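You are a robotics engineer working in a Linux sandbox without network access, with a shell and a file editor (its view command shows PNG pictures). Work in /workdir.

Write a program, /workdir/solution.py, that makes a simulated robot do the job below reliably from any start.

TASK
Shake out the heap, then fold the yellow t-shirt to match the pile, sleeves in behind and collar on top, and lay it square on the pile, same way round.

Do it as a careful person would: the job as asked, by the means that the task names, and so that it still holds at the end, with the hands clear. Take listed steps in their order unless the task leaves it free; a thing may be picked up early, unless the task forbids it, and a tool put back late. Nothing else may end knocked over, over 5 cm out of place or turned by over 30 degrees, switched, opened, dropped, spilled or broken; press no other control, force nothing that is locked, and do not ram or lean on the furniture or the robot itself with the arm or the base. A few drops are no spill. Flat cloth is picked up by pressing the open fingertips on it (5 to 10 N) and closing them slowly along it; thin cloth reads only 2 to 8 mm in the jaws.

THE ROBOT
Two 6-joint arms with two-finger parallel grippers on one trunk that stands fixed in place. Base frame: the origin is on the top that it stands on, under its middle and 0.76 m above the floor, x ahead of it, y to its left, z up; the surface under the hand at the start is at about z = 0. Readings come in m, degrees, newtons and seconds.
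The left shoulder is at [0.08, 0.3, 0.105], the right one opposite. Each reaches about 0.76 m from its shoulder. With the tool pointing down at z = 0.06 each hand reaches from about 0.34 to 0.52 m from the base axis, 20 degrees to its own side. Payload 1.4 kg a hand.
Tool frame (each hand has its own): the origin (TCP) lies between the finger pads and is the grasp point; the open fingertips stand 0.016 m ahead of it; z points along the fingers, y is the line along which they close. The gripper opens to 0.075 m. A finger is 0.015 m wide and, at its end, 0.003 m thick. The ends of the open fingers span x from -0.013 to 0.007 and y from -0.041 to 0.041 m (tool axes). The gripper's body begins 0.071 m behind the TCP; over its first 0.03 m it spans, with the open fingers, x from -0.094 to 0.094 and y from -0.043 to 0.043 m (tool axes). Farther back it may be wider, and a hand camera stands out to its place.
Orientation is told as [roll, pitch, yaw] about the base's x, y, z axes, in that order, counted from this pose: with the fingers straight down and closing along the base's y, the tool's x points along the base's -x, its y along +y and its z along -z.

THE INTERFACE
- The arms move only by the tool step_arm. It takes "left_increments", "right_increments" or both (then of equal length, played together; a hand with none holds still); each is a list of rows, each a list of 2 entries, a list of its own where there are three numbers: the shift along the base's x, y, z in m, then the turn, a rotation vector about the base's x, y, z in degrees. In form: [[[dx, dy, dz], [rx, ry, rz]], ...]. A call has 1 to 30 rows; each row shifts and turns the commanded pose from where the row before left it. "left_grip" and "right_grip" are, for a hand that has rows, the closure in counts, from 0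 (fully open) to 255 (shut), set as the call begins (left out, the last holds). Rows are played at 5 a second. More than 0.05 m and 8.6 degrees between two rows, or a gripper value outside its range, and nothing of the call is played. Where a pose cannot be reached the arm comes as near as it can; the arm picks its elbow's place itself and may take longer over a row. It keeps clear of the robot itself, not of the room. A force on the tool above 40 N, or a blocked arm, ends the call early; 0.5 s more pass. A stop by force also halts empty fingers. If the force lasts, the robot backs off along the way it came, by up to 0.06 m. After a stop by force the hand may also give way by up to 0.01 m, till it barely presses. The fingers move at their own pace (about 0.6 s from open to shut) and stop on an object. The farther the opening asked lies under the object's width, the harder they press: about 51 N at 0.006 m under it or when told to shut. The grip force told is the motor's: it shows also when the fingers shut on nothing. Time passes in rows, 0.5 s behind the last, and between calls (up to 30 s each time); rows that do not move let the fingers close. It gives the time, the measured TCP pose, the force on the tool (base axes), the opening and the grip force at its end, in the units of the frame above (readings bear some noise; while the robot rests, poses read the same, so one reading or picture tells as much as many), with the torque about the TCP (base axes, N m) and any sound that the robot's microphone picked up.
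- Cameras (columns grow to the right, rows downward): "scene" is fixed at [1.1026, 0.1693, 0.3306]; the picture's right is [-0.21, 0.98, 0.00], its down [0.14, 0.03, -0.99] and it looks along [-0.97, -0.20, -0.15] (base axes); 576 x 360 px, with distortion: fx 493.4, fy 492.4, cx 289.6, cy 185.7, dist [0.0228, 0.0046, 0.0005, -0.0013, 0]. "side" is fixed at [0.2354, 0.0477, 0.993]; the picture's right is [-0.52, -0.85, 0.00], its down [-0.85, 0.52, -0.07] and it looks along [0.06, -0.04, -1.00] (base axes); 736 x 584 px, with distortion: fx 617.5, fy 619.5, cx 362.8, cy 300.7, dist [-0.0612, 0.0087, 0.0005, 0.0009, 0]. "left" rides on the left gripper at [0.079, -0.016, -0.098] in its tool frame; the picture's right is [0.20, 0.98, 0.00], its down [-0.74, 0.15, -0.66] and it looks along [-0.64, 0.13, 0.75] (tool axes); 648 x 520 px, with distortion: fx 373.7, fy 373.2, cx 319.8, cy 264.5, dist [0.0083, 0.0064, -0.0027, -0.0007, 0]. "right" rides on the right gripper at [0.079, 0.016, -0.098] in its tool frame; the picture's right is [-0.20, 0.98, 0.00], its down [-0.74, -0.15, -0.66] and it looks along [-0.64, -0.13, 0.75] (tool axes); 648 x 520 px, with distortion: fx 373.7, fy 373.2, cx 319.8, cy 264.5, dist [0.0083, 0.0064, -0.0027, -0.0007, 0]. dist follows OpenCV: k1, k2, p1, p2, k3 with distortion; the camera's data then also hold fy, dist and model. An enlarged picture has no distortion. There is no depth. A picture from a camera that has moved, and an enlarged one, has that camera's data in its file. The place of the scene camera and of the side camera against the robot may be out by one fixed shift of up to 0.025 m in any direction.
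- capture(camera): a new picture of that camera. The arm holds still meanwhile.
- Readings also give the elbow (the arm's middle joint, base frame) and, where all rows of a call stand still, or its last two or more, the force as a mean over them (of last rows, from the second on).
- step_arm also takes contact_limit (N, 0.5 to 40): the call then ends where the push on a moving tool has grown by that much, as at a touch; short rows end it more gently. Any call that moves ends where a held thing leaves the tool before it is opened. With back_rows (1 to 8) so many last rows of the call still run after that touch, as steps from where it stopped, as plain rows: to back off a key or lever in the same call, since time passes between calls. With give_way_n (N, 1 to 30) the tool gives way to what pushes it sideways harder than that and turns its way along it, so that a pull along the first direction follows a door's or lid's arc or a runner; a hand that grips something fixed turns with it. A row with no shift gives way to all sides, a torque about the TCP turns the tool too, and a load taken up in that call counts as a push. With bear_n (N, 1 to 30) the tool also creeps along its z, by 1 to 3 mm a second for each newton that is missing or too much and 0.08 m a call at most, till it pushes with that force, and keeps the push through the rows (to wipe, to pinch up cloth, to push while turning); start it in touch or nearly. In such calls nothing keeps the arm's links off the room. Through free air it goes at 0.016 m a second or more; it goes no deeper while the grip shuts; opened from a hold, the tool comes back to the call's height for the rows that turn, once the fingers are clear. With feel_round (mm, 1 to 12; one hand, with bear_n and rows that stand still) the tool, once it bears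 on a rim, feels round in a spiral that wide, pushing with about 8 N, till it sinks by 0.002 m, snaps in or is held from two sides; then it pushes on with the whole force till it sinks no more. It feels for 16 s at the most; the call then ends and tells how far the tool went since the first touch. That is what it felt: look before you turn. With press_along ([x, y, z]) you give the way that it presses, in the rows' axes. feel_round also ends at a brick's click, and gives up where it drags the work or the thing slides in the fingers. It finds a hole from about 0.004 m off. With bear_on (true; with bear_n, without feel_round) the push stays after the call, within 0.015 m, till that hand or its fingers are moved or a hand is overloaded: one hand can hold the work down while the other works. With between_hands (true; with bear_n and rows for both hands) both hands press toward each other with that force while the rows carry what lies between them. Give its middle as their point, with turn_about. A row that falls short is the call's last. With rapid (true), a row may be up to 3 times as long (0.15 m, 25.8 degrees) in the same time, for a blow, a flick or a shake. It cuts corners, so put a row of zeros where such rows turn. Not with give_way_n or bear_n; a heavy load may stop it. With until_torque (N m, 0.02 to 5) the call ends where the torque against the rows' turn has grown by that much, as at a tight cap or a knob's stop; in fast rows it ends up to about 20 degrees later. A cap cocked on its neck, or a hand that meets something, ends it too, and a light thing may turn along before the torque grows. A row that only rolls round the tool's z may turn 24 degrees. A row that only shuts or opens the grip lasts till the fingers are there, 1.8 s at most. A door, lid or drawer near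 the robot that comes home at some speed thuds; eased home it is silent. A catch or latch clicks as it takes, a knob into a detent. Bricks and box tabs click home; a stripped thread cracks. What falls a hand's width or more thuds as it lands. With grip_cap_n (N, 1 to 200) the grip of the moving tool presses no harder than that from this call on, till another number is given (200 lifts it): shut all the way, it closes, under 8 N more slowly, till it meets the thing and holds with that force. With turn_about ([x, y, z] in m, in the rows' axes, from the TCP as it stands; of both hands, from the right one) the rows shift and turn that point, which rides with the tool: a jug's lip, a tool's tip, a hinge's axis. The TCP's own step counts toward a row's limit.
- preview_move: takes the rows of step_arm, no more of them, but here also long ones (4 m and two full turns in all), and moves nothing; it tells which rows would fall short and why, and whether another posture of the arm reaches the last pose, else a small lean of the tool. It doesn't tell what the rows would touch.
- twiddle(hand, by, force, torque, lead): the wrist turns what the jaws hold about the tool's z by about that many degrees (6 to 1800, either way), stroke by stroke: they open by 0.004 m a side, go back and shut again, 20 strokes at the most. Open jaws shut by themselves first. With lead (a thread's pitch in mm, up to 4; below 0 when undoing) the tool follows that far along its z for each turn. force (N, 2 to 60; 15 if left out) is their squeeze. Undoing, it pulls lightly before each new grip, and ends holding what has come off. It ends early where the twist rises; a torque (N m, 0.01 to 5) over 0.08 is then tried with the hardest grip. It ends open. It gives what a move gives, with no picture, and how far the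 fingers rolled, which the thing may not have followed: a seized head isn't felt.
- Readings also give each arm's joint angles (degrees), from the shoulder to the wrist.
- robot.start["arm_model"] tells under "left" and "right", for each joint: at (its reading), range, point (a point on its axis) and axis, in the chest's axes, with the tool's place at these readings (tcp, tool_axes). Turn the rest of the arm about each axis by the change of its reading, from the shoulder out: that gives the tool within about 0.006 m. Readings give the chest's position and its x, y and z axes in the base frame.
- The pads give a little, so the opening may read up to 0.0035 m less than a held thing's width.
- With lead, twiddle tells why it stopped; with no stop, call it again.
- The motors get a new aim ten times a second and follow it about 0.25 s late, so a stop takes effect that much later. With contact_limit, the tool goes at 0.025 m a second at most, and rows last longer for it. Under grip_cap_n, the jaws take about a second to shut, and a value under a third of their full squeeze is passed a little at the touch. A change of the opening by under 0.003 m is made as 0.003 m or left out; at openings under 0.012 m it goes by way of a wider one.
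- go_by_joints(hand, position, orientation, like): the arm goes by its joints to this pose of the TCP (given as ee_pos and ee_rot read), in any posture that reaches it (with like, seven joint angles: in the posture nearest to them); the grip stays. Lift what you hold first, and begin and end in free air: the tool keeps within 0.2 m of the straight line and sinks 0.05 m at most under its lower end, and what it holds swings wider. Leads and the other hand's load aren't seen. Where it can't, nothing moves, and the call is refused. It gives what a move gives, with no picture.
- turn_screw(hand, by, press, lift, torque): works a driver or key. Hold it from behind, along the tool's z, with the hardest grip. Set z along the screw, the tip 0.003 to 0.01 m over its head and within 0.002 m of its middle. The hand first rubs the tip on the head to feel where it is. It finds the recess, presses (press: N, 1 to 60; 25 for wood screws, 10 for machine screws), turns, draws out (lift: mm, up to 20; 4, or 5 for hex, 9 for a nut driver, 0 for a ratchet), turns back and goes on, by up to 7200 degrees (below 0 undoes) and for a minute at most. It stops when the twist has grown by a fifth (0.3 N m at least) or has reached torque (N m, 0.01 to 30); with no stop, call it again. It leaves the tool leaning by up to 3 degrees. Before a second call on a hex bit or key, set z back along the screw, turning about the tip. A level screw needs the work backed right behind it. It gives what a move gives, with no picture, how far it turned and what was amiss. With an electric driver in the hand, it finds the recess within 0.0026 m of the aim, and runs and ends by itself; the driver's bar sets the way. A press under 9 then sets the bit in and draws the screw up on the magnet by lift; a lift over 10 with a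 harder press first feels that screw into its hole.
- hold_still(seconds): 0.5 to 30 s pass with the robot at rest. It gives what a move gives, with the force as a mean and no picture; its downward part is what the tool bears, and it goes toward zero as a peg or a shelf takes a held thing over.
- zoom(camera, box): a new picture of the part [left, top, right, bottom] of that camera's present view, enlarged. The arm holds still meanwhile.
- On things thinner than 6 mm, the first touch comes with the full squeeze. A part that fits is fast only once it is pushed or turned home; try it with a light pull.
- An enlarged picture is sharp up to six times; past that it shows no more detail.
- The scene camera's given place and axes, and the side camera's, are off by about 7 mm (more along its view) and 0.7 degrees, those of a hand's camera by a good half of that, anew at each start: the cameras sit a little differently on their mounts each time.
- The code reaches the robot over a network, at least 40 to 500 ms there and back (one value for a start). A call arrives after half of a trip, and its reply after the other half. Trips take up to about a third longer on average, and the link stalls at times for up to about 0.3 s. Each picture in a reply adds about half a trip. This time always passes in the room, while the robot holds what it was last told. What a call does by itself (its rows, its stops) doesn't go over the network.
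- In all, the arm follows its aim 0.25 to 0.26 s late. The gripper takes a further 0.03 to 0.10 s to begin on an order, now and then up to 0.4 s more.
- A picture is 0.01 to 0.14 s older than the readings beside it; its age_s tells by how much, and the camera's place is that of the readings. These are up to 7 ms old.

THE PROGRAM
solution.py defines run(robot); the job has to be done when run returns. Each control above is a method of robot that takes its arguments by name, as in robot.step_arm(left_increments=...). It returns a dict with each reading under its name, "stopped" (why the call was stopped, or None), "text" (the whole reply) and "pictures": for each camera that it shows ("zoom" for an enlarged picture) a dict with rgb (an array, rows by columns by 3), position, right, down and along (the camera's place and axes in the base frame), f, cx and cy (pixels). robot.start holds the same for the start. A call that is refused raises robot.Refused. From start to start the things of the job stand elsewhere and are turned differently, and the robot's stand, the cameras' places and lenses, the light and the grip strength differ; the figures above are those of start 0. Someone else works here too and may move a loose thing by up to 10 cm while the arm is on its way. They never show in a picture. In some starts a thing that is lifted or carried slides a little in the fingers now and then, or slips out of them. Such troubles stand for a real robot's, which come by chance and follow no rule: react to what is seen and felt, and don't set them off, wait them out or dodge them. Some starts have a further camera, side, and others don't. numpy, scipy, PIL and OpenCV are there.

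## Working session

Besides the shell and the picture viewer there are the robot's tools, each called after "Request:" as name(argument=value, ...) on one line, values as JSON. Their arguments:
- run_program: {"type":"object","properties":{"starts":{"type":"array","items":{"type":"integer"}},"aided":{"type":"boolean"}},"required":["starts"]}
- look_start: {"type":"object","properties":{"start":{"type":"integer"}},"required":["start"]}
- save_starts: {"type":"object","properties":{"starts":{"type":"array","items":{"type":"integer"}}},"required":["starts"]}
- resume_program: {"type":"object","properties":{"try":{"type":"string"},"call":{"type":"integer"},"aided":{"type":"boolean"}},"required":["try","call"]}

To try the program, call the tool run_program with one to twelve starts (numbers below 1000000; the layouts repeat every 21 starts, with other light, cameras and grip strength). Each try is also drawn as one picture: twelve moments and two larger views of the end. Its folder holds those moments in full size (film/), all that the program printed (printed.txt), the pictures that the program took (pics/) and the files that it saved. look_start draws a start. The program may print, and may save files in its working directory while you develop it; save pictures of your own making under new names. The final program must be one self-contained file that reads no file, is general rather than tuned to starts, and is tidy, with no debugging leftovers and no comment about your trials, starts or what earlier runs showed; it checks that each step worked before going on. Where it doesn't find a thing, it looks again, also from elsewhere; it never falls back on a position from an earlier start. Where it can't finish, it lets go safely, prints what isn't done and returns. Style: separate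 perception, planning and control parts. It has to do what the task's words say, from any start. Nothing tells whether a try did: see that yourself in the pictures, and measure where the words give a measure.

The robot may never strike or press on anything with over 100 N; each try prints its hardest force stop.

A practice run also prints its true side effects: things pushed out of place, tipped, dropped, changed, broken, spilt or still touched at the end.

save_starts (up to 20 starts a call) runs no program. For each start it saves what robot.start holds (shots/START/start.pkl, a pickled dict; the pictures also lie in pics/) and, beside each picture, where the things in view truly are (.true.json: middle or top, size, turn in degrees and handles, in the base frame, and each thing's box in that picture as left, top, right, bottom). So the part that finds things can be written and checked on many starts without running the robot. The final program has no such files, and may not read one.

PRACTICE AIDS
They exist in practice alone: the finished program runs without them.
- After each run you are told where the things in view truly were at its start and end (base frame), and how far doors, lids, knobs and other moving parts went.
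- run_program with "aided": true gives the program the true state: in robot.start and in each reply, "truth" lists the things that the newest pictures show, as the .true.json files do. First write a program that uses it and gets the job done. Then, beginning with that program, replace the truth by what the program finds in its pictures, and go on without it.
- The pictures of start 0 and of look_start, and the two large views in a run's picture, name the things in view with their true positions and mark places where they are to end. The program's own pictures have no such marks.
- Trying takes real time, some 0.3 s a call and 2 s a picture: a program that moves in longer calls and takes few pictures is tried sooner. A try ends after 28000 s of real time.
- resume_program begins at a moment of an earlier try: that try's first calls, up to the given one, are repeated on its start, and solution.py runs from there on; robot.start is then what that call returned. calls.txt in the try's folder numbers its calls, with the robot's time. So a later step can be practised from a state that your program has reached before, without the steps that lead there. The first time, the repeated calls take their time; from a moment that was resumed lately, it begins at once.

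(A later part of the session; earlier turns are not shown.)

```bash
cd /workdir/dev; cat src/c_planning.py
```

```text
# ======================================================================================
# Planning
# ======================================================================================
# A waypoint is (x, y, z, heading, tilt, roll) of the fingertips. A leg is one hand's waypoints from
# its grip to where it lets go; a path is a leg in small steps, with two more before it and after it.

# One pinch with one or both hands and what follows it. shake: the cloth is shaken at the paths' top;
# rides: the paths belong to the cloth, and go along if it is found a little off; z: where its edges end.
Move = namedtuple("Move", "paths opening shake rides z")

GRIP, RELEASE = 2, -3                       # where a path takes the cloth and where it lets go
HOVER, ARM_GAP, FEASIBLE = 0.05, 0.03, 9
LAY_X = 0.15
SHOULDER_RUN = 0.09
HEM_TURN, HEM_SLACK, END_TILT = 80, -0.004, -15
TUCK_LIFT, TUCK_ONWARD, TUCK_STRETCH, TUCK_HEM = 0.17, 0.025, 0.025, 0.05
CREASE, CREASE_FLOP, CREASE_STRETCH, HANG, LAY_LEAN = 0.224, 0.012, 0.0, 0.228, 25
CREASE_INSET, CREASE_TILT = 0.03, 30
DRAG_LIFT, DRAG_LEAN, TRAIL = 0.09, 25, 0.065


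def way(xy, z, heading, tilt=0.0, roll=0.0):
    return vec(xy[0], xy[1], z, heading, tilt, roll)


def pointing(xy, z, toward, lean, heading):
    """The waypoint of a tool with this heading that is then leant toward a direction."""
    rot = about(2, toward) @ about(1, -lean) @ about(2, heading - toward)
    yaw, pitch, roll = Rotation.from_matrix(rot).as_euler("ZYX", degrees=True)
    return way(xy, z, heading + wrap(yaw - heading), -pitch, roll)


def pose_of(waypoint):
    return Pose(waypoint[:3], attitude(*waypoint[3:]))


def raised(waypoint, by):
    return waypoint + vec(0, 0, by, 0, 0, 0)


def backed(hand, waypoint, up):
    """The waypoint raised, and moved away from the arm's foot if it is close to it."""
    out = max(up - HOVER, 0) * np.clip((0.26 - norm(waypoint[:2] - BASE[hand])) / 0.1, 0, 1)
    return waypoint + way(out * unit(bearing(hand, waypoint)), up, 0)


def heading_for(hand, place, heading):
    """The same heading, counted so that the wrist reaches it without passing its stop."""
    return bearing(hand, place) + wrap(heading - bearing(hand, place))


def level_grip(hand, place, heading, slack, z=0.0):
    """The waypoint that sets both fingertips on a place with about this heading, and its cost."""
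    turn, tilt = np.meshgrid(np.arange(-slack, slack + 1, 5), np.arange(-40, 41, 2))
    heading = heading_for(hand, place, heading) + turn
    rot = attitude(heading, tilt)
    cost = (np.abs(tilt) + 1.2 * np.abs(turn) + 0.1 * np.abs(heading - bearing(hand, place))
            + 25 * sum(strain(hand, at(place, z + up), rot) for up in (0, 0.03)))
    best = np.unravel_index(cost.argmin(), cost.shape)
    return way(place, z, heading[best], tilt[best]), cost[best]


def paced(legs, step):
    """The hands' legs, filled in so that no step is longer than this or turns by much."""
    legs = np.array(list(legs.values()))
    paths = [legs[:, 0]]
    for start, end in zip(legs.swapaxes(0, 1), legs.swapaxes(0, 1)[1:]):
        count = math.ceil(max(norm((end - start)[:, :3]).max() / step, norm((end - start)[:, 3:]).max() / 8, 0.1))
        paths += list(np.linspace(start, end, count + 1)[1:])
    return np.stack(paths, 1)


def trouble(hands, paths, room):
    """For each moment of the hands' paths, how badly the arms are strained, or in each other's or the pile's way."""
    total, arms = 0, []
    for hand, path in zip(hands, paths):
        tip, rot = path[..., :3], attitude(*np.moveaxis(path[..., 3:], -1, 0))
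        arms.append(balls(hand, tip, rot))
        stretched = np.interp(tip[..., 2], (0.02, 0.08), (44, 28)) - joints_for(hand, tip, rot)[0][..., 2]
        gripper, radii = arms[-1][..., -len(ARM_BALLS[-1]):, :], BALL_RADII[-len(ARM_BALLS[-1]):]
        on_pile = np.minimum(0.015 - sample(room.pile, gripper[..., :2]), PILE_TOP - gripper[..., 2]) + radii
        total = (total + strain(hand, tip, rot) ** 2 + np.maximum(stretched / 2, 0) ** 2
                 + (np.maximum(200 * on_pile, 0) ** 2).sum(-1))
    if len(arms) == 2:
        gaps = norm(arms[0][..., None, :] - arms[1][..., None, :, :]) - BALL_RADII[:, None] - BALL_RADII
        total = total + (np.maximum(300 * (ARM_GAP - gaps), 0) ** 2
                         + np.maximum(60 * (2 * ARM_GAP - gaps), 0) ** 2).sum((-1, -2))
    return total


def suited(legs, step, room, slack=8):
    """Paths along the legs, with the tools turned and leant as little as keeps them out of trouble, and
    what that costs. The fingertips stay level at the grip, and turn there by about the slack at most."""
    wished = np.array([[backed(hand, path[0], 0.13), backed(hand, path[0], HOVER), *path,
                        backed(hand, path[-1], 0.04), backed(hand, path[-1], 0.11)]
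                       for hand, path in zip(legs, paced(legs, step))])
    hands, count = wished.shape[:2]
    weights = np.tile((0.03, 0.02, 0.02), (count, 1))
    weights[GRIP] = 1.5 / slack, 0.03, 2
    probes = np.vstack([np.zeros(3 * hands), 0.05 * np.eye(3 * hands)]).reshape(-1, hands, 1, 3).swapaxes(0, 1)

    def changed(turns):
        return np.concatenate([np.zeros_like(turns), turns], -1)

    def cost(x):
        turns = x.reshape(hands, count, 3)
        troubles = trouble(legs, wished[:, None] + changed(turns[:, None] + probes), room)
        slope = (troubles[1:] - troubles[0]).reshape(hands, 3, count).swapaxes(1, 2) / 0.05
        bend = np.diff(turns, axis=1)
        return (troubles[0].sum() + ((weights * turns) ** 2).sum() + 0.02 * (bend ** 2).sum(),
                (slope + 2 * weights ** 2 * turns - 0.04 * np.diff(bend, axis=1, prepend=0, append=0)).ravel())

    size = hands * count * 3
    best = optimize.minimize(cost, np.zeros(size), jac=True, method="L-BFGS-B", bounds=[(-80, 80)] * size,
                             options={"maxiter": 80, "ftol": 1e-4})
    paths = wished + changed(best.x.reshape(hands, count, 3))
    return dict(zip(legs, paths)), best.fun / count + math.sqrt(trouble(legs, paths, room).max())


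def best_paths(options, step, room, slack=8):
    """The paths for the best of some (cost, legs), or None if the arms can follow none of them."""
    best = (math.inf, None)
    for cost, legs in sorted(options, key=lambda option: option[0]):
        if cost + 1 < best[0]:
            paths, effort = suited(legs, step, room, slack)
            if effort < FEASIBLE and cost + effort < best[0]:
                best = (cost + effort, paths)
    return best[1]


def viewpoint(hand, target):
    """A pose from which the hand's camera looks as steeply as it can at a point, between the fingers."""
    heading, spin, slant = (g.ravel() for g in np.meshgrid(np.arange(0, 360, 10), np.arange(-180, 180, 15),
                                                           np.arange(0, 51, 5)))
    rots = about(2, heading) @ about(1, -slant) @ about(2, spin) @ attitude(0, -CAMERA_SLANT)
    sight = rots @ about(1, -CAMERA_SLANT) @ vec(0, 0, 1)
    tips = target - 0.43 * sight - rots @ CAMERA
    q = joints_for(hand, tips, rots)[0]
    cost = (slant + 25 * strain(hand, tips, rots, 0.2) + 0.05 * np.abs(q - LOOK_JOINTS[hand]).sum(1)
            + 1000 * np.maximum(0.22 - tips[:, 2], 0))
    return Pose(tips[cost.argmin()], rots[cost.argmin()]), cost.min()


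def awkward(hand, places, farthest=0.56):
    """How badly a hand gets at places on the table: too near its foot or the post, or too far."""
    reach = norm(places - BASE[hand])
    return ((np.maximum(0.2 - reach, 0) / 0.02) ** 2 + (np.maximum(reach - farthest, 0) / 0.06) ** 2
            + (np.maximum(0.18 - norm(places - POST), 0) / 0.02) ** 2)


def roomiest(room, footprint, wished, handled):
    """The frame near the wished one in which a footprint lies best on the free table, with the
    places that the hands must get at (hand, u, t) clear of the pile and well in reach."""
    best = (math.inf, wished)
    shifts = np.stack(np.meshgrid(np.arange(-0.06, 0.061, 0.01), np.arange(-0.16, 0.161, 0.01)), -1).reshape(-1, 2)
    for turn in range(-30, 31, 3):
        frame = Frame(wished.origin, wished.angle + turn)
        cost = 10 * room.hazard(frame.world(footprint) + shifts[:, None]).mean(1)
        cost += (turn / 45) ** 2 + ((shifts / (0.08, 0.2)) ** 2).sum(1)
        for hand, *place in handled:
            places = frame.world(place) + shifts
            cost += awkward(hand, places) + room.cramped(places)
        if cost.min() < best[0]:
            best = (cost.min(), Frame(frame.origin + shifts[cost.argmin()], frame.angle))
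    return best[1]


def bite(scene, place, heading, opening, room=None):
    """The place nearest to this one where both open fingertips stand on the cloth, and on the room's
    free table if that is given."""
    places = place + (np.moveaxis(np.indices((61, 61)), 0, -1).reshape(-1, 2) - 30) * CELL
    depth = np.minimum(*(sample(scene.depth, places + side * opening / 2 * unit(heading + 90)) for side in (1, -1)))
    cost = norm(places - place) + 5 * np.maximum(0.01 - depth, 0)
    return places[(cost + (~room.free(places) if room else 0)).argmin()]


def plan_draw(scene, room, favoured):
    """Lifts the shirt by a corner and draws it out across the table, which bares its shoulders."""
    strip = filling([(0, -0.06), (0.1, -0.08), (0.47, -0.08), (0.47, 0.09), (0.1, 0.09), (0, 0.03)], 0.02)
    lay = roomiest(room, strip, Frame((0.32, -0.235), 90), [("right", 0, 0), ("right", 0.1, 0.06), ("left", 0.37, 0.06)])
    middle, top, near, end = lay.world([(0.3, 0), (0.46, 0), (0.05, 0), (0, 0)])
    options = []
    for corner in corners_of(scene):
        along, across = sorted(corner.edges, key=lambda e: abs(wrap(e - angle_of(scene.centre - corner.place))))
        place = corner.place + 0.015 * unit(along) + 0.022 * unit(across)
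        if not room.free(place[None])[0]:
            continue
        for hand, turn in (("right", 0), ("left", 180)):
            grip, cost = level_grip(hand, place, along + turn, 40)
            heading = heading_for(hand, end, lay.angle + turn)
            leg = [grip, raised(grip, 0.025), way((place + middle) / 2, 0.3, (grip[3] + heading) / 2)]
            leg += [pointing(xy, highest(hand, xy, z), bearing(hand, xy), 84, heading) for xy, z in ((middle, 0.55), (top, 0.5))]
            leg += [way(near, 0.07, heading), way(end, 0.015, heading)]
            merit = corner.merit + (place - scene.centre) @ favoured - cost / 150 - 0.2 * (hand == "left")
            options.append((-10 * merit, {hand: leg}))
    paths = best_paths(options, 0.049, room, 20)
    return paths and Move(paths, 0.04, False, False, CLOTH_Z)


def shoulder_edges(scene, collar):
    """A place on each shoulder's edge: left and right, looking into the cloth."""
    return np.array([border_place(scene, collar.frame.world((0, side * 0.05)), side * collar.frame.axes[1], SHOULDER_RUN)
                     for side in (1, -1)])


def flank_edges(scene, collar):
    """For each side of a shirt that lies at full length, its shoulder's end and its hem's corner."""
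    border = collar.frame.local(scene.border)
    return [scene.border[[norm(border - (0.05, side * 0.16)).argmin(), (border @ (1, side)).argmax()]] for side in (1, -1)]


def end_edges(scene, room):
    """Places near the two ends of the shirt's near edge, where its sleeves lie once it is drawn out."""
    border = scene.border[room.free(scene.border)]
    return [border_place(scene, border[(border @ (-0.7, side)).argmax()], vec(-0.5, -side), 0.035) for side in (1, -1)]


def plan_shake(scene, room, edges, by_hem=False):
    """Lifts the shirt by two places of its top edge or its hem, shakes it out and draws it onto the
    table toward the robot. The places are the left hand's and the right one's; None if they cannot
    get at them."""
    across = angle_of(edges[0] - edges[1]) - 90
    opening, turn, slack = (0.034, HEM_TURN, HEM_SLACK) if by_hem else (0.04, 0, 0.01)
    grips = {}
    for hand, edge in zip(HANDS, edges):
        heading = level_grip(hand, edge, across - SIDE[hand] * turn, 60)[0][3]
        grips[hand] = level_grip(hand, bite(scene, edge, heading, opening, room), heading, 10)[0]
    half = (norm(grips["left"][:2] - grips["right"][:2]) - slack) / 2
    if half < 0.098 or abs(wrap(across)) > 125 or not room.free([grip[:2] for grip in grips.values()]).all():
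        return None
    if by_hem:
        depth, footprint, later = 0.012, (SHIRT_LENGTH, 0) - BODY_FILLING[::3] * (1, 1.2), (0.4, 0.085)
    else:
        depth = 0.014 + np.interp(half, *np.array(TOP_EDGE + SLEEVE[1:3]).T[::-1])
        footprint, later = BODY_FILLING[::3] * (1, 1.2), (0.42, 0.13)
    handled = [(hand, u, SIDE[hand] * t) for hand in HANDS for u, t in ((depth, half), later)]
    lay = roomiest(room, footprint, Frame((LAY_X, 0), 0), handled)
    hanging = SHIRT_LENGTH - depth + 0.025

    def station(choose, radius):
        return min(np.arange(0.1, 0.65, 0.005), key=lambda u: abs(
            choose(norm(lay.world((u, SIDE[hand] * half)) - BASE[hand]) for hand in HANDS) - radius))

    aloft = station(min, 0.37)
    far = station(max, SHOULDER[0] + math.sqrt((FULL_REACH - 0.015) ** 2 - (hanging - SHOULDER[1]) ** 2))
    stations = ((aloft - 0.03, 0.25, 35), (aloft, 0.5, 84), (far, hanging, 84), (depth + 0.13, 0.13, 6),
                (depth + 0.025, 0.065, END_TILT), (depth, 0.014, END_TILT))
    legs = {hand: [grip, raised(grip, 0.025)]
            + [pointing(lay.world((u, SIDE[hand] * half)), z, lay.angle, lean if lean > 10 or turn < 40 else 15, lay.angle - SIDE[hand] * turn)
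               for u, z, lean in stations] for hand, grip in grips.items()}
    paths = best_paths([(0, legs)], 0.047, room, 20)
    return paths and Move(paths, opening, True, False, CLOTH_Z)


def plan_tuck(scene, room, laid, sides):
    """Takes the shirt on the line of one side's fold, lifts it till that side hangs, and lays it down
    again with the side behind the body. Gives the move and where the collar will be, or None."""
    frame, heading = laid.frame, wrap(2 * laid.frame.angle) / 2
    ends = vec(0.045, laid.length - TUCK_HEM)
    lines = strip_half(ends) - 0.006

    def cost(side, onward):
        later = ([(u, -side * t) for u, t in zip(ends, lines)] if len(sides) > 1 else []) + [(CREASE, 0.075), (CREASE, -0.075)]
        now = frame.world(np.c_[ends, side * lines])
        return (3 * room.cramped(now).sum() + room.cramped(now + side * onward * frame.axes[1]).sum()
                + room.cramped(frame.world(later + vec(0, side * onward))).sum() + (onward / 0.04) ** 2)

    for side, onward in sorted(itertools.product(sides, (TUCK_ONWARD, 0.045, 0.07)), key=lambda choice: cost(*choice))[:3]:
        places = [bite(scene, frame.world((u, side * line)), heading, 0.034) for u, line in zip(ends, lines)]
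        if not room.free(places).all():
            continue
        options, outward = [], side * frame.axes[1]
        for hands in (HANDS, HANDS[::-1]):
            legs = {}
            for hand, place, end in zip(hands, places, (-1, 1)):
                grip, taut = level_grip(hand, place, heading, 15)[0], place + end * TUCK_STRETCH / 2 * frame.axes[0]
                legs[hand] = [grip, raised(grip, 0.025)] + [
                    pointing(taut + t * outward, z, angle_of(-outward), lean, heading)
                    for t, z, lean in ((-0.125, TUCK_LIFT, 10), (-0.1, 0.68 * TUCK_LIFT, 20),
                                       (onward - 0.045, 0.05, 20), (onward, 0.014, 20))]
            options.append((0, legs))
        paths = best_paths(options, 0.03, room)
        if paths:
            return Move(paths, 0.034, False, True, STRIP_Z), frame.origin + onward * outward
    return None


def reaching(hand, place, z, heading, lean):
    """The waypoint of a tool with this heading that leans as wished (a vector on the table, in
    degrees), and besides away from the arm's foot by as much as the arm needs to get there."""
    leans = lean + np.arange(0, 130, 4)[:, None] * unit(bearing(hand, place))
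    toward, amount = np.degrees(np.arctan2(leans[:, 1], leans[:, 0])), np.minimum(norm(leans), 84)
    q = joints_for(hand, at(place, z), about(2, toward) @ about(1, -amount) @ attitude(heading - toward))[0]
    best = (np.minimum(q[:, 2], 42) + np.minimum(q[:, 3] + 80, 0) - 0.01 * np.arange(len(leans))).argmax()
    return pointing(place, z, toward[best], amount[best], heading)


def plan_lay(scene, room, frame, goal, floor, halving):
    """Takes the shirt at both ends of its crease, lifts it till it hangs and lays it down, collar first,
    so that its frame comes to the goal. Halving, it is still a strip, and the crease is made thereby.
    floor is the height of what it is laid on."""
    crease, short = (FOLDED_LENGTH + CREASE) / 2 if halving else FOLDED_LENGTH - 0.028, CREASE_FLOP * halving
    source, target = Frame(frame.world((crease, 0)), frame.angle), Frame(goal.world((crease - short, 0)), goal.angle)
    ground, twist = PILE_TOP * (scene.z > PILE_TOP), wrap(goal.angle - frame.angle)
    places = {side: bite(scene, source.world((0, side * (extent(scene.points, source, side, [0])[0] - CREASE_INSET))),
                         source.angle + 90, 0.04) for side in (1, -1)}
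    if abs(twist) > 115 or not (ground or room.free(list(places.values())).all()):
        return None
    hang = HANG - 0.03 * (not halving)

    def leg(hand, side, outward, run):
        """One hand's waypoints; outward: its camera is over the cloth; run: the length of the descent."""
        held = source.local(places[side]) + (0, side * CREASE_STRETCH / 2)
        heading = heading_for(hand, places[side], source.angle + side * (90 if outward else -90))
        grip = reaching(hand, places[side], ground + 0.003, heading, -CREASE_TILT * side * source.axes[1]) * (1, 1, 1, 0, 1, 0)
        grip[3] = heading
        start, end = source.world((-0.13, 0)), target.world((-hang - run, 0))
        shares = np.linspace(0, 1, 2 + int(abs(twist) / 30))
        stations = [(start + s * (end - start), s * twist, max(ground, floor) + hang - 0.03 * (s == 0), 0) for s in shares]
        stations += [(target.world((-u, 0)), twist, floor + z, lean) for u, z, lean in (
            (hang + run - 0.07, hang - 0.04, 10), (0.02, 0.05, LAY_LEAN), (0, 0.022, LAY_LEAN))]
        waypoints = [grip, raised(grip, 0.025)]
        for middle, turn, z, lean in stations:
            now = Frame(middle, source.angle + turn)
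            waypoints.append(reaching(hand, now.world(held), z, heading + turn, vec(-lean, -CREASE_TILT * side) @ now.axes))
        return np.array(waypoints)

    options = []
    for side, run in itertools.product((1, -1), (0.035, 0.01, -0.015)):
        choices = [[leg(hand, side * SIDE[hand], outward, run) for outward in (False, True)] for hand in HANDS]
        for legs in itertools.product(*choices):
            rough = np.sqrt(trouble(HANDS, np.array(legs), room)).mean()
            options.append((rough - 60 * run, -60 * run, dict(zip(HANDS, legs))))
    options = [option[1:] for option in sorted(options, key=lambda option: option[0])[:2] if option[0] < 40]
    paths = best_paths(options, 0.03, room, 8 if halving else 20)
    return paths and Move(paths, 0.04, False, True, floor + FOLDED_Z)


def halfway(room, pile):
    """A frame on the table, turned about as the pile is, in which either hand gets at either end of the crease."""
    angle = math.copysign(90, wrap(pile.angle))
    footprint = filling([(-0.04, -0.1), (FOLDED_LENGTH, -0.1), (FOLDED_LENGTH, 0.1), (-0.04, 0.1)], 0.02)
    handled = [(hand, FOLDED_LENGTH - 0.01, side * 0.08) for hand in HANDS for side in (1, -1)]
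    return roomiest(room, footprint, Frame(Frame((0.33, 0), angle).world((0.05 - FOLDED_LENGTH, 0)), angle), handled)


def trailed(arm, tracks):
    """How far a folded shirt has turned at each point of tracks along which it is pulled by a point;
    arm leads from its middle to that point. Also how far it was pushed rather than pulled."""
    steps, angle = np.diff(tracks, axis=-2), math.atan2(arm[1], arm[0])
    turns, pushed = [np.zeros(len(tracks))], 0
    for dx, dy in np.moveaxis(steps, 0, -1):
        c, s = np.cos(angle + turns[-1]), np.sin(angle + turns[-1])
        turns.append(turns[-1] + norm(arm) * (c * dy - s * dx) / (TRAIL ** 2 + norm(arm) ** 2))
        pushed = pushed + np.maximum(0.25 * np.hypot(dx, dy) - c * dx - s * dy, 0)
    return np.degrees(np.stack(turns, -1)), pushed


def best_track(room, package, goal, hand, place):
    """The curve along which a hand best pulls the folded shirt by a place toward the goal: its cost,
    its points and the shirt's turn at each."""
    corners = np.array(list(itertools.product((-0.11, 0.11), (-0.09, 0.09))))
    arms = package.world(corners) - place
    end = goal.world(package.local(place))
    s = np.linspace(0, 1, 21)[:, None]
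    blend = np.hstack([3 * s * (1 - s) ** 2, 3 * s ** 2 * (1 - s), s ** 3])

    def judged(controls):
        tracks = place + blend @ controls
        turns, pushed = trailed(place - package.origin, tracks)
        outline = tracks[:, :, None] + arms @ np.swapaxes(about(2, turns)[..., :2, :2], -1, -2)
        cost = (norm(outline[:, -1] - goal.world(corners)).mean(1) / 0.004 + pushed / 0.004
                + 6 * norm(np.diff(tracks, axis=1)).sum(1) + 3 * awkward(hand, tracks).max(1)
                + np.maximum(-sample(room.edge, outline) / 0.02, 0).max((1, 2)) ** 2
                + sum(np.maximum(0.1 - norm(outline - foot), 0).max((1, 2)) / 0.01 for foot in (*BASE.values(), POST)))
        return cost, tracks, turns

    chance = np.random.default_rng(0)
    mean = np.outer((1 / 3, 2 / 3, 1), end - place).ravel()
    cover = np.diag(np.repeat((0.5, 0.5, 0.1), 2) ** 2) * (0.05 + norm(end - place)) ** 2
    for _ in range(14):
        controls = chance.multivariate_normal(mean, cover, 400)
        cost, tracks, turns = judged(controls.reshape(-1, 3, 2))
        elite = controls[cost.argsort()[:30]]
        mean, cover = elite.mean(0), 0.8 * np.cov(elite.T) + 0.3 * cover
    return cost.min(), tracks[cost.argmin()], turns[cost.argmin()]


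def plan_drag(scene, room, package, pile):
    """Pulls the folded shirt by a corner onto the pile, or further into place on it."""
    on_pile = scene.z > PILE_TOP
    frame, goal = (Frame(f.world(FOLDED_MIDDLE), f.angle) for f in (package.frame, pile))
    floor, options = PILE_TOP * on_pile, []
    for end, side in itertools.product((1, -1), repeat=2):
        corner = vec(end * (package.length / 2 - (0.02 if end > 0 else 0.05)), side * (package.width / 2 - 0.02))
        inward = angle_of(frame.origin - frame.world(corner))
        places = bite(scene, frame.world(corner), inward + 90, 0.04) + np.arange(0, 0.04, 0.005)[:, None] * unit(inward)
        if on_pile:
            borne = (np.abs(goal.local(places - 0.02 * unit(inward))) < (0.1, 0.078)).all(1)
        else:
            borne = room.free(places)
        if not borne.any():
            continue
        place = places[borne.argmax()]
        for hand in HANDS:
            if awkward(hand, np.array([place, goal.world(frame.local(place))])).max() > 4:
                continue
            cost, track, turns = best_track(room, frame, goal, hand, place)
            gone = np.r_[0, np.cumsum(norm(np.diff(track, axis=0)))]
            lift = PILE_TOP + 0.035 if on_pile else DRAG_LIFT
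            heights = np.minimum.reduce([floor + 0.03 + 1.5 * gone, PILE_TOP + 0.02 + 0.7 * (gone[-1] - gone), gone * 0 + lift])
            keep = np.unique(np.searchsorted(gone, np.linspace(0, gone[-1], math.ceil(gone[-1] / 0.027) + 1)[1:] - 1e-9))
            for turn in (90, -90):
                grip, strained = level_grip(hand, place, inward + turn, 30, floor + 0.006)
                leg = [grip, raised(grip, 0.02)] + [
                    pointing(track[k], heights[k], inward + turns[k], DRAG_LEAN * min(gone[k] / 0.08, 1), grip[3] + turns[k]) for k in keep]
                options.append((cost + (end < 0) + borne.argmax() / 2 + strained / 50, {hand: leg}))
    paths = best_paths(options, 0.04, room, 20)
    return paths and Move(paths, 0.04, False, False, PILE_TOP + FOLDED_Z)
```

```bash
cd /workdir/dev; cat src/d_control.py src/e_job.py src/z_hooks.py
```

```text
# ======================================================================================
# Control
# ======================================================================================

STILL = [[0, 0, 0], [0, 0, 0]]
PINCH_FORCE, PINCH_DEPTH, EMPTY = 6, 0.008, 0.0008
STROKE = (0.03, 0, -0.07)


class Unfinished(Exception):
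    """The job cannot be carried on."""


class Arms:
    """Moves the two arms and keeps their latest readings."""

    def __init__(self, robot):
        self.robot, self.reading = robot, robot.start

    def pose(self, hand):
        rot = Rotation.from_euler("xyz", self.reading[hand + "_ee_rot"], degrees=True).as_matrix() @ DOWN
        return Pose(np.array(self.reading[hand + "_ee_pos"]) + rot @ TIP, rot)

    def opening(self, hand):
        return self.reading[hand + "_grip_width"]

    def holding(self, hands):
        return all(self.opening(hand) > EMPTY for hand in hands)

    def step(self, rows, opening=None, **options):
        """Plays rows for one hand or both; False if something stopped them."""
        if opening is not None:
            options.update({hand + "_grip": round(255 * (1 - opening / 0.075)) for hand in rows})
        for first in range(0, len(next(iter(rows.values()))), 30):
            self.reading = self.robot.step_arm(**{hand + "_increments": rows[hand][first:first + 30]
                                                  for hand in rows}, **options)
            if self.reading["stopped"]:
                return False
        return True

    def play(self, paths, opening=None, rapid=False, pause=0):
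        """Goes through poses, one row for each unless the step to it is too long for that."""
        longest, widest = (0.11, 22) if rapid else (0.049, 8.4)
        rows = {hand: [STILL] * pause for hand in paths}
        here = {hand: self.pose(hand) for hand in paths}
        for poses in zip(*paths.values()):
            steps = {}
            for hand, pose in zip(paths, poses):
                steps[hand] = (pose.tip - pose.rot @ TIP - here[hand].tip + here[hand].rot @ TIP,
                               Rotation.from_matrix(pose.rot @ here[hand].rot.T).as_rotvec(degrees=True))
                here[hand] = pose
            count = max(1, *(math.ceil(max(norm(d) / longest, norm(w) / widest)) for d, w in steps.values()))
            for hand, (d, w) in steps.items():
                rows[hand] += [[(d / count).tolist(), (w / count).tolist()]] * count
        return self.step(rows, opening, **({"rapid": True} if rapid else {}))

    def travel(self, goals, opening=None):
        """Goes briskly through free air to each hand's poses in turn, with the joints turning evenly."""
        paths = {hand: [] for hand in goals}
        here = {hand: self.pose(hand) for hand in goals}
        for poses in zip(*goals.values()):
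            ends = {hand: (joints_for(hand, *here[hand])[0], joints_for(hand, *pose)[0])
                    for hand, pose in zip(goals, poses)}
            count = max(math.ceil(max(np.abs(b - a).max() / 15, norm(pose.tip - here[hand].tip) / 0.07))
                        for (hand, (a, b)), pose in zip(ends.items(), poses))
            for (hand, (a, b)), pose in zip(ends.items(), poses):
                lowest = min(here[hand].tip[2], pose.tip[2], 0.13)
                for q in np.linspace(a, b, count + 1)[1:-1]:
                    tip, rot = links(hand, q)[-1]
                    paths[hand].append(leant(hand, at(tip, max(tip[2], lowest)), rot))
                paths[hand].append(pose)
                here[hand] = pose
        return self.play(paths, opening, rapid=True)

    def park(self):
        """Raises both hands, shut, to where their cameras look down on the table."""
        goals = {hand: [links(hand, LOOK_JOINTS[hand])[-1]] for hand in HANDS}
        for _ in range(2):
            away = {hand: poses for hand, poses in goals.items()
                    if norm(self.pose(hand).tip - poses[0].tip) > 0.03 or self.opening(hand) > 0.005}
            if away:
                self.travel(away, 0.0)

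    def arrived(self, poses, within):
        return all(norm(self.pose(hand).tip - pose.tip) < within for hand, pose in poses.items())

    def hover(self, paths, opening):
        """Brings the open fingers over the paths' grips; False if they do not get there."""
        goals = {hand: [leant(hand, *pose_of(w)) for w in path[:GRIP]] for hand, path in paths.items()}
        over = {hand: poses[-1] for hand, poses in goals.items()}
        self.travel(goals, opening)
        if not self.arrived(over, 0.03):
            self.play({hand: [pose] for hand, pose in over.items()})
        return self.arrived(over, 0.03)

    def pinch(self, grips):
        """Presses the fingertips on the cloth and closes them along it; False if a hand is empty then."""
        near = {hand: pose_of(raised(grip, 0.014)) for hand, grip in grips.items()}
        for _ in range(2):
            self.play({hand: [pose] for hand, pose in near.items()})
            if all(norm((self.pose(hand).tip - pose.tip)[:2]) < 0.005 for hand, pose in near.items()):
                break
        self.step({hand: [STILL] * 4 for hand in grips}, bear_n=PINCH_FORCE, press_along=[0, 0, -1])
        self.step({hand: [[[0, 0, -PINCH_DEPTH], [0, 0, 0]]] + [STILL] * 3 for hand in grips}, 0.0)
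        return self.holding(grips)

    def carry(self, paths):
        """Carries the cloth through waypoints for as long as either hand has it; False if a hand
        loses it or does not arrive."""
        paths = {hand: [leant(hand, *pose_of(w)) for w in path] for hand, path in paths.items()}
        for _ in range(3):
            self.play(paths)
            if self.arrived({hand: path[-1] for hand, path in paths.items()}, 0.02):
                return self.holding(paths)
            if not any(self.holding([hand]) for hand in paths):
                break
            gaps = sum(norm([pose.tip for pose in path] - self.pose(hand).tip) for hand, path in paths.items())
            paths = {hand: path[gaps.argmin():] for hand, path in paths.items()}
        return False

    def shake(self, hands):
        stroke = vec(*STROKE)
        rows = [[stroke.tolist(), [0, 0, 0]], STILL, [(-stroke).tolist(), [0, 0, 0]], STILL] * 2
        return self.step({hand: rows for hand in hands}, rapid=True) and self.holding(hands)

    def release(self, ways):
        """Opens the fingers a little and draws them out of the cloth. Each hand's waypoints tell the
        way, as from the first of them."""
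        paths = {hand: [leant(hand, self.pose(hand).tip + w[:3] - out[0, :3], attitude(*w[3:])) for w in out[1:]]
                 for hand, out in ways.items()}
        self.play(paths, 0.026, pause=3)
        for _ in range(2):
            if not self.arrived({hand: path[-1] for hand, path in paths.items()}, 0.04):
                self.play(paths)


class Eyes:
    """Takes the pictures and keeps what they have taught about the room and the fixed camera."""

    def __init__(self, robot, arms):
        self.robot, self.arms = robot, arms
        self.fixed = ["side"] if "side" in robot.start["pictures"] else []
        self.shift = np.zeros(2)
        self.shirt_place = vec(0.3, 0)
        self.room = Room()

    def view(self, camera):
        picture = self.robot.capture(camera=camera)["pictures"][camera]
        bodies = []
        for hand in HANDS:
            bodies += finger_bodies(self.arms.pose(hand), self.arms.opening(hand))
            if hand != camera:
                bodies += arm_bodies(hand, self.arms.pose(hand))
        return View(camera, picture, bodies, self.shift if camera == "side" else (0, 0))

    def look(self, z=CLOTH_Z, survey=False):
        """The table as it is now, with the hands out of the way, for cloth at this height."""
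        self.arms.park()
        views = [self.view(camera) for camera in self.fixed]
        scene = Scene(views, self.shirt_place, z)
        if survey or not scene.whole():
            views = views + [self.view(hand) for hand in HANDS]
            if not survey:
                align(views, self.shirt_place, z)
            wider = Scene(views, self.shirt_place, z)
            if z < PILE_TOP:
                self.room.learn(wider)
            scene = scene if scene.whole() else wider
        if scene.shirt is None:
            raise Unfinished("the yellow t-shirt is not to be seen")
        if z < PILE_TOP:
            self.room.learn(scene)
        self.shirt_place = scene.centre
        return scene

    def find_pile(self, scene):
        """The frame of the pile's top shirt, from a hand's camera over it if the scene does not show it well."""
        pile = find_pile(scene) if len(scene.views) == len(self.fixed) else None
        for attempt in range(3):
            if pile is not None and pile.sure and pile.seen > 0.7 and pile.misfit < 0.005:
                return pile.frame
            target = self.room.pile_place() if pile is None else pile.frame.world(FOLDED_MIDDLE)
            if target is None:
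                target = Frame((0.1, 0), (40, -40, 0)[attempt]).world((0.45, 0))
            poses = {hand: viewpoint(hand, at(target, PILE_TOP)) for hand in HANDS}
            hand = min(HANDS, key=lambda hand: poses[hand][1])
            self.arms.park()
            self.arms.travel({hand: [poses[hand][0]]}, 0.075)
            views = [self.view(hand)]
            self.arms.step({hand: [STILL] * 3}, 0.0)
            pile = find_pile(Scene(views + [self.view(hand)], self.shirt_place))
        raise Unfinished("the pile is not to be seen")

    def offsets(self, scene, places):
        """Where each hovering hand's camera finds the cloth, from where the scene has it. A hand is left
        out if the cloth there does not look as it did."""
        offsets = {}
        for hand, place in places.items():
            sag = np.interp(norm(place - BASE[hand]), (0.4, 0.6), (0.002, 0.009))
            offset, misfit = offset_seen(scene, self.view(hand), place, sag)
            if misfit < 0.007 and norm(offset) < 0.048:
                offsets[hand] = offset
        if len(offsets) == len(places) and scene.views[0].name == "side":
            self.shift = self.shift + 0.4 * np.clip(np.mean(list(offsets.values()), 0), -0.02, 0.02)
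        return offsets


# ======================================================================================
# The job
# ======================================================================================

SPREAD_TRIES, FOLD_TRIES, LAY_TRIES = 10, 1, 3


def facing(places, turned_over):
    """Two places of an edge, left and right as one looks into the cloth, in the order for the left hand
    and the right one: so that the shirt is turned over or not, or as they are nearest if that is None."""
    if turned_over is None:
        turned_over = places[0][1] < places[1][1]
    return places[::-1] if turned_over else places


class Job:
    def __init__(self, robot):
        self.arms = Arms(robot)
        self.eyes = Eyes(robot, self.arms)
        self.room = self.eyes.room
        self.scene = None
        self.looked_again = False

    def perform(self, move):
        """Carries out a move and looks at what came of it; False if the cloth was not taken."""
        taken = self.handle(move)
        if taken:
            ends = np.mean([path[RELEASE, :2] for path in move.paths.values()], 0)
            self.eyes.shirt_place = (self.eyes.shirt_place + ends) / 2
        self.scene = self.eyes.look(move.z if taken else self.scene.z)
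        return taken

    def handle(self, move):
        arms, hands = self.arms, list(move.paths)
        if not arms.hover(move.paths, move.opening):
            return False
        seen = self.eyes.offsets(self.scene, {hand: path[GRIP, :2] for hand, path in move.paths.items()})
        self.looked_again = len(seen) < len(hands) and not self.looked_again
        if self.looked_again:
            return False
        offsets = {hand: seen.get(hand, np.zeros(2)) for hand in hands}
        grips = {hand: path[GRIP] + way(offsets[hand], 0, 0) for hand, path in move.paths.items()}
        if not arms.pinch(grips):
            missed = {hand: grips[hand] + way(0.008 * inward_at(self.scene, move.paths[hand][GRIP, :2]), 0, 0)
                      for hand in hands if not arms.holding([hand])}
            arms.play({hand: [pose_of(raised(grip, 0.03))] for hand, grip in missed.items()}, move.opening, pause=2)
            arms.pinch(missed)
        if not arms.holding(hands):
            arms.release({hand: path[GRIP::-1] for hand, path in move.paths.items()})
            return False
        paths = {}
        for hand, path in move.paths.items():
            sag = np.clip(arms.pose(hand).tip[2] - grips[hand][2] - 0.006, -0.005, 0.01)
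            paths[hand] = path[GRIP + 1:RELEASE + 1] + move.rides * way(offsets[hand], sag, 0)
        if move.shake:
            top = paths[hands[0]][:, 2].argmax() + 1
            if arms.carry({hand: path[:top] for hand, path in paths.items()}):
                arms.shake(hands)
            paths = {hand: path[top:] for hand, path in paths.items()}
        arms.carry(paths)
        arms.release({hand: path[RELEASE:] for hand, path in move.paths.items()})
        return True

    def spreading_moves(self, collar, history):
        """The moves that may get the shirt flatter, most promising first, each with its name."""
        scene, room = self.scene, self.room
        collar_shows = collar.merit > COLLAR_SHOWS
        back_up = collar.front < FRONT_SHOWS if collar_shows else None
        edges = find_edges(scene, collar) if history and scene.area > 0.075 else []
        if history[-1:] == ["draw"]:
            yield "ends", plan_shake(scene, room, end_edges(scene, room))
        if edges and edges[0].merit > HEM_SHOWS and history[-3:] != ["hem"] * 3:
            yield "hem", plan_shake(scene, room, facing(edges[0].ends, back_up), by_hem=True)
            if back_up:
                for flank in flank_edges(scene, collar):
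                    yield "flank", plan_shake(scene, room, facing(flank, None), by_hem=True)
        if history and collar_shows and "shoulders" not in history[-2:]:
            yield "shoulders", plan_shake(scene, room, facing(shoulder_edges(scene, collar), None))
        if "edge" not in history[-2:]:
            for edge in edges[:2]:
                yield "edge", plan_shake(scene, room, facing(edge.ends, None), by_hem=True)
        yield "draw", plan_draw(scene, room, vec(-4, 5 if history[-1] == "draw" else -5) if history else vec(0, 0))

    def shake_out(self):
        """Gets the shirt flat on the table, front up."""
        history = []
        for _ in range(SPREAD_TRIES):
            collar = find_collar(self.scene)
            if history and collar.merit > COLLAR_SHOWS and collar.front > FRONT_SHOWS:
                laid = find_laid(self.scene, collar)
                if laid and laid.whole > 0.94 and laid.length > 0.375:
                    return laid
            name, move = next(((name, move) for name, move in self.spreading_moves(collar, history) if move), (None, None))
            if move is None:
                break
            if self.perform(move):
                history.append(name)
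        raise Unfinished("the t-shirt would not lie flat")

    def tuck_sides(self, laid):
        """Folds both sides behind the body. Gives the strip as it then lies, or None if that goes wrong."""
        for _ in range(5):
            sides = [side for side in (1, -1) if laid.wide[side] > 0.025]
            if not sides:
                return laid
            plan = plan_tuck(self.scene, self.room, laid, sides)
            if plan is None:
                return None
            self.perform(plan[0])
            collar = find_collar(self.scene, plan[1])
            laid = find_laid(self.scene, collar) if collar.merit > COLLAR_SHOWS else None
            if laid is None:
                return None
        return None

    def halve(self, laid):
        """Folds the strip in half, onto the pile if the hands can do that, else on the table."""
        for _ in range(3):
            pile = self.eyes.find_pile(self.scene)
            frame = Frame(laid.frame.world(((CREASE - FOLDED_LENGTH) / 2, 0)), laid.frame.angle)
            goals = [(halfway(self.room, pile), 0), (Frame(frame.world((0.05, 0)), frame.angle), 0)]
            if abs(wrap(pile.angle - frame.angle)) < 75:
                goals.insert(0, (pile, PILE_TOP))
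            move = next(filter(None, (plan_lay(self.scene, self.room, frame, *goal, True) for goal in goals)), None)
            if move is None:
                return None
            shift = self.eyes.shift
            if self.perform(move):
                return Frame(pile.origin + self.eyes.shift - shift, pile.angle)
            laid = find_laid(self.scene, find_collar(self.scene, laid.frame.origin))
            if laid is None:
                return None
        return None

    def stack(self, pile):
        """Gets the folded shirt square on the pile."""
        aim = pile
        for tries_left in range(LAY_TRIES, -1, -1):
            on_pile = self.scene.z > PILE_TOP
            if not pile_stands(self.scene, pile):
                aim = pile = self.eyes.find_pile(self.scene)
            package = find_package(self.scene)
            if on_pile and off_square(package.frame, pile) < 0.018:
                return True
            move = tries_left and (plan_lay(self.scene, self.room, package.frame, aim, PILE_TOP, False)
                                   or plan_drag(self.scene, self.room, package, pile))
            if not move:
                return False
            shift = self.eyes.shift
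            self.perform(move)
            aim = pile = Frame(pile.origin + self.eyes.shift - shift, pile.angle)

    def do(self):
        self.scene = self.eyes.look(survey=True)
        for _ in range(FOLD_TRIES):
            strip = self.tuck_sides(self.shake_out())
            pile = strip and self.halve(strip)
            if pile and self.stack(pile):
                return
        raise Unfinished("the t-shirt does not lie neatly on the pile")


def run(robot):
    job = Job(robot)
    try:
        job.do()
    except Unfinished as reason:
        print("Not done:", reason)


# ---- development hooks (not part of the final program)
import builtins, time as _time, os as _os, pickle as _pickle, traceback as _tb
def print(*a,**k):
    with open('log.txt','a') as f: builtins.print(*a,file=f)
def _r(x,n=3):
    if isinstance(x,Frame): return (_r(x.origin),round(wrap(x.angle),1))
    if isinstance(x,np.ndarray): return np.round(x,n).tolist()
    if isinstance(x,dict): return {k:_r(v,n) for k,v in x.items()}
    if isinstance(x,(tuple,list)): return [_r(v,n) for v in x]
    if isinstance(x,(float,np.floating)): return round(float(x),4)
    return x
class _Spy:
    def __init__(s,robot): s.r=robot; s.start=robot.start; s.Refused=robot.Refused; s.n=0; s.t0=_time.time(); s.truth={}; s.t=0
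    def __getattr__(s,k): return getattr(s.r,k)
    def capture(s,camera):
        r=s.r.capture(camera=camera); s.n+=1
        for t in r.get('truth') or []: s.truth[t['name']]=t
        print('[%d] pic %s'%(s.n,camera)); return r
    def step_arm(s,**k):
        l=s.r.step_arm(**k); s.n+=1; s.t=l['time_s']
        names=[f.name for f in _tb.extract_stack()]; tag=[n for n in names if n in('park','hover','pinch','carry','shake','release','peer','stroke','push')]
        o='[%d] %-7s t=%.1f w=%.0f'%(s.n,tag[-1] if tag else '',l['time_s'],_time.time()-s.t0)
        for h in HANDS:
            if h+'_increments' in k:
                R=Rotation.from_euler('xyz',l[h+'_ee_rot'],degrees=True).as_matrix()@DOWN
                o+=' |%s%d %s %s F%s g%s'%(h[0],len(k[h+'_increments']),_r(np.array(l[h+'_ee_pos'])+R@TIP),[round(v) for v in l[h+'_ee_rot']],[round(v) for v in l[h+'_wrist_force']],l[h+'_grip_width'])
        extra=[x for x in l['text'].split('\n') if x and not x.startswith(('time_s','left_','right_','chest','left joints','right joints','stops so far'))]
        print(o.replace(', ',','),('## '+str(extra)[:400]) if extra else '',('STOPPED '+str(l['stopped'])) if l['stopped'] else ''); return l
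def _watch(name,show):
    f=globals()[name]
    def g(*a,**k):
        r=f(*a,**k); print('   ',name,str(show(r,a)).replace(', ',',')); return r
    globals()[name]=g
def _mv(name):
    f=globals()[name]
    def g(*a,**k):
        t=_time.process_time(); r=f(*a,**k); m=r if r is None or isinstance(r,Move) else r[0]
        print(('    MOVE' if m else '    none'),name[5:]+('-hem' if k.get('by_hem') else ''),'  cpu %.1f'%(_time.process_time()-t),m and str({h[0]:_r(p[[GRIP,RELEASE]],2) for h,p in m.paths.items()}).replace(', ',','))
        return r
    globals()[name]=g
for _n in list(globals()):
    if _n.startswith("plan_"): _mv(_n)
    elif _n.startswith('find_') and _n not in('find_folded','find_edges') or _n in('offset_seen','roomiest','pile_stands','off_square'): _watch(_n,lambda r,a:_r(r))
_watch('find_edges',lambda r,a:_r(r[:2]))
_watch('suited',lambda r,a:(list(r[0]),_r(r[1])))
_watch('best_track',lambda r,a:(a[3],_r(a[4]),_r(r[0]),_r(r[2][-1])))
_look=Eyes.look
def _look2(self,*a,**k):
    sc=_look(self,*a,**k); spy=self.robot; y=spy.truth.get('yellow t-shirt')
    print('    LOOK %d views %d area %.4f centre %s shift %s'%(spy.n,len(sc.views),sc.area,_r(sc.centre),_r(self.shift)), y and 'TRUTH c %s top %s open %s neck %s own %s'%(y['centre'],y['top_z'],y['lies_open'],y['neck'],y['own_corners']))
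    im=np.zeros(MAP_SHAPE+(3,),np.uint8); best=np.zeros(MAP_SHAPE)
    for v in sc.views:
        m=np.where(v.laid(v.labels,sc.z)==UNSEEN,0,v.steepness()+(v.name=='side')); b=m>best
        im[b]=v.laid(v.rgb,sc.z,True)[b]; best[b]=m[b]
    cv2.imwrite('map_%03d.png'%spy.n,im[...,::-1]); np.savez_compressed('lab_%03d.npz'%spy.n,labels=sc.labels,z=sc.z,room=self.room.labels)
    if spy.t>MAX_T: raise Unfinished('dev time limit')
    return sc
Eyes.look=_look2
_rel=Arms.release
def _rel2(self,hands):
    spy=self.robot
    if PRE_SIDE and 'side' in spy.start['pictures']:
        v=View('side',spy.capture('side')['pictures']['side']); cv2.imwrite('pre_%03d.png'%spy.n,v.laid(v.rgb,CLOTH_Z,True)[...,::-1])
    if PRE_SCENE: spy.capture('scene')
    return _rel(self,hands)
Arms.release=_rel2
_shk=Arms.shake
def _shk2(self,hands):
    r=_shk(self,hands)
    if PRE_SCENE: self.robot.capture('scene')
    return r
Arms.shake=_shk2
PRE_SCENE=True; PRE_SIDE=False
MAX_T=215
_run=run
def run(robot):
    robot.start.setdefault('pictures',{})
    key='scene' in robot.start['pictures'] and str(robot.start['left_ee_pos'])+str(robot.start['right_ee_pos'])+str(np.round(robot.start['pictures']['scene']['position'],4).tolist())
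    v=VARIANTS.get(key,{}); globals().update(v); print('variant',v,_os.getcwd())
    spy=_Spy(robot)
    try: _run(spy)
    except Exception: print(_tb.format_exc())
    for cam in ('scene',): spy.capture(cam)
    print('END',_r({k:{a:b for a,b in t.items() if a!='box'} for k,t in spy.truth.items() if 'shirt' in k}))
```

```bash
cd /workdir/dev; cat exps/e9.py exps/r.py; cat dry.py ex.py build.py
```

```text
def begin(robot,z=CLOTH_Z,shift=(0,0)):
    job=Job(robot); job.eyes.shift=vec(*shift); job.scene=job.eyes.look(z,survey=True); return job
_carry=Arms.carry
def _carry2(self,paths):
    if not SNAP: return _carry(self,paths)
    z=next(iter(paths.values()))[:,2]; top=int(np.flatnonzero(z>z.max()-0.004)[-1])+1
    _carry(self,{h:p[:top] for h,p in paths.items()}); self.robot.capture('scene')
    return _carry(self,{h:p[top:] for h,p in paths.items()})
Arms.carry=_carry2
SNAP=False
def two(scene,room,source,inset,stations,z,stretch=0.0,tilt=30,step=0.03,opening=0.04,slack=8):
    """stations: (frame, z, lean toward +u of the fingers)"""
    ground=PILE_TOP*(scene.z>PILE_TOP)
    places={side:bite(scene,source.world((0,side*(extent(scene.points,source,side,[0])[0]-inset))),source.angle+90,opening) for side in (1,-1)}
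    def leg(hand,side,outward):
        held=source.local(places[side])+(0,side*stretch/2)
        heading=heading_for(hand,places[side],source.angle+side*(90 if outward else -90))
        grip=reaching(hand,places[side],ground+0.003,heading,-tilt*side*source.axes[1])*(1,1,1,0,1,0); grip[3]=heading
        return np.array([grip,raised(grip,0.025)]+[reaching(hand,now.world(held),zz,heading+wrap(now.angle-source.angle),vec(lean,-tilt*side)@now.axes) for now,zz,lean in stations])
    options=[]
    for side in (1,-1):
        for legs in itertools.product(*[[leg(hand,side*SIDE[hand],o) for o in (False,True)] for hand in HANDS]):
            options.append((np.sqrt(trouble(HANDS,np.array(legs),room)).mean(),dict(zip(HANDS,legs))))
    options.sort(key=lambda o:o[0]); print('    rough',_r([o[0] for o in options[:3]]))
    paths=best_paths([(0,o[1]) for o in options[:2]],step,room,slack)
    print('    MOVE two',paths and str({h[0]:_r(p[[GRIP,RELEASE]],2) for h,p in paths.items()}).replace(', ',','))
    return paths and Move(paths,opening,False,True,z)
def along(f,u): return Frame(f.world((u,0)),f.angle)
def halve_low(job,laid,crease=0.212,h=0.17,back=0.15,onward=0.03,inset=0.03,**k):
    S=along(laid.frame,crease)
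    return job.perform(two(job.scene,job.room,S,inset,[(along(S,u),z,l) for u,z,l in ((-back,h,0),(0.05-back,h-0.03,-10),(onward-0.04,0.055,-25),(onward,0.022,-25))],FOLDED_Z,**k))
def carry_sh(job,u=0.05,inset=0.018,hang=0.165,**k):
    pile=job.eyes.find_pile(job.scene); pk=find_package(job.scene); S=along(pk.frame,u); T=along(pile,u+0.005); tw=wrap(T.angle-S.angle)
    a,b=S.world((0.09,0)),T.world((hang+0.02,0)); sh=np.linspace(0,1,2+int(abs(tw)/30))
    st=[(Frame(a+s*(b-a),S.angle+s*tw),PILE_TOP+hang+0.02-0.04*(s==0),0) for s in sh]
    st+=[(along(T,uu),PILE_TOP+z,l) for uu,z,l in ((hang-0.04,hang-0.03,10),(0.02,0.055,20),(0,0.025,20))]
    r=job.perform(two(job.scene,job.room,S,inset,st,PILE_TOP+FOLDED_Z,**k)); off_square(find_package(job.scene).frame,pile); return r
def _run(robot):
    global SNAP
    job=begin(robot,STRIP_Z,shift=(0.001,0.006))
    halve_low(job,find_laid(job.scene,find_collar(job.scene)))
    SNAP=True; carry_sh(job)
"""dry.py RUN:START:N : runs the dev build's _run on the stand-in, with the cloth taken from a map"""
import sys,os; import fake3; from fake3 import *
r,s,n=sys.argv[1].split(':'); d='/workdir/runs/fk_dry'; os.system(f'rm -rf {d}; mkdir -p {d}'); os.chdir(d); m=fake3.m=module(); f=F(int(s)%21)
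im=rd(f'/workdir/runs/{r}_start{s}/map_{int(n):03d}.png'); c=m.cell_of(GRID).astype(np.float32); w=cv2.remap(im,c[...,1],c[...,0],cv2.INTER_LINEAR)
ye=m.closed(m.classify(w)==m.SHIRT,2)&(m.norm(GRID-(0.35,0))<0.33); f.cloth[:]=0; f.cloth[ye]=np.c_[w[ye],np.full(ye.sum(),255)]; f.G=m.Frame(eval(sys.argv[2])[:2],eval(sys.argv[2])[2]); f.acts=['x']
m.run(f); print(f.acts,f.bad); os.system("grep -E 'MOVE|none|rough|suited|Error|Not done|File|find_pack' log.txt | cut -c1-250")
"""ex.py RUN [box] : the scene pictures and the maps of a resumed try, and its log in short"""
import sys,glob,re
from common import *
d=glob.glob(f'../runs/{sys.argv[1]}_start*')[0]; x0,x1,y0,y1=eval(sys.argv[2]) if len(sys.argv)>2 and sys.argv[2] else (0.1,0.62,-0.1,0.42); W=400; ims=[]
pat=sys.argv[3] if len(sys.argv)>3 else 'MOVE|none|LOOK|find_package|find_laid|off_sq|carry|Error|Not done|STOP'
for l in open(d+'/log.txt'):
    if re.search(pat,l): print(l.rstrip()[:330])
for f in sorted(glob.glob(d+'/map_*.png'))[1:]:
    im=rd(f)[int((x0+0.1)/0.002):int((x1+0.1)/0.002),int((y0+0.7)/0.002):int((y1+0.7)/0.002)][::-1,::-1]
    im=cv2.resize(im,(W,W),interpolation=cv2.INTER_CUBIC); m=im.astype(np.float32); im=np.clip(m*215/np.percentile(m,99),0,255).astype(np.uint8).copy(); cv2.putText(im,f[-7:-4],(2,14),0,0.5,(255,0,0),1); ims.append(im)
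fs=sorted(glob.glob(d+'/pics/*scene.png')); n=sum('pic scene' in l for l in open(d+'/log.txt'))
for f in fs[-n:]:
    im=rd(f); log=np.log(im.astype(np.float32)+6); ye=((log[...,1]-log[...,2]>0.58)&(log[...,0]-log[...,1]<0.4)&(log[...,0]>log[...,1])).astype(np.uint8)
    k,lab,st,ce=cv2.connectedComponentsWithStats(ye); c=ce[1+st[1:,4].argmax()] if k>1 else (288,180)
    im=cv2.resize(cv2.getRectSubPix(im,(190,190),(float(c[0]),float(c[1]))),(W,W),interpolation=cv2.INTER_CUBIC); cv2.putText(im,f.split('/')[-1],(2,14),0,0.5,(255,0,0),1); ims.append(im)
save('m.png',sheet(ims,4))
"""build.py [variants.py] [exps/x.py]: dev build with hooks; build.py final: clean build"""
import sys,glob,numpy as np
from common import load
src=''.join(open(f).read() for f in sorted(glob.glob('/workdir/dev/src/[a-e]_*.py')))
if sys.argv[1:]!=['final']:
    V={}; extra=''
    for a in sys.argv[1:]:
        if a.startswith('exps/'): extra+=open(a).read(); continue
        g={}; exec(open(a).read(),g)
        for s,v in g['V'].items():
            st=load(s); V[str(st['left_ee_pos'])+str(st['right_ee_pos'])+str(np.round(st['pictures']['scene']['position'],4).tolist())]=v
        assert len(V)==len(g['V'])
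    src+=open('/workdir/dev/src/z_hooks.py').read()+'VARIANTS=%r\n'%V+extra
open('/workdir/solution.py','w').write(src)
```

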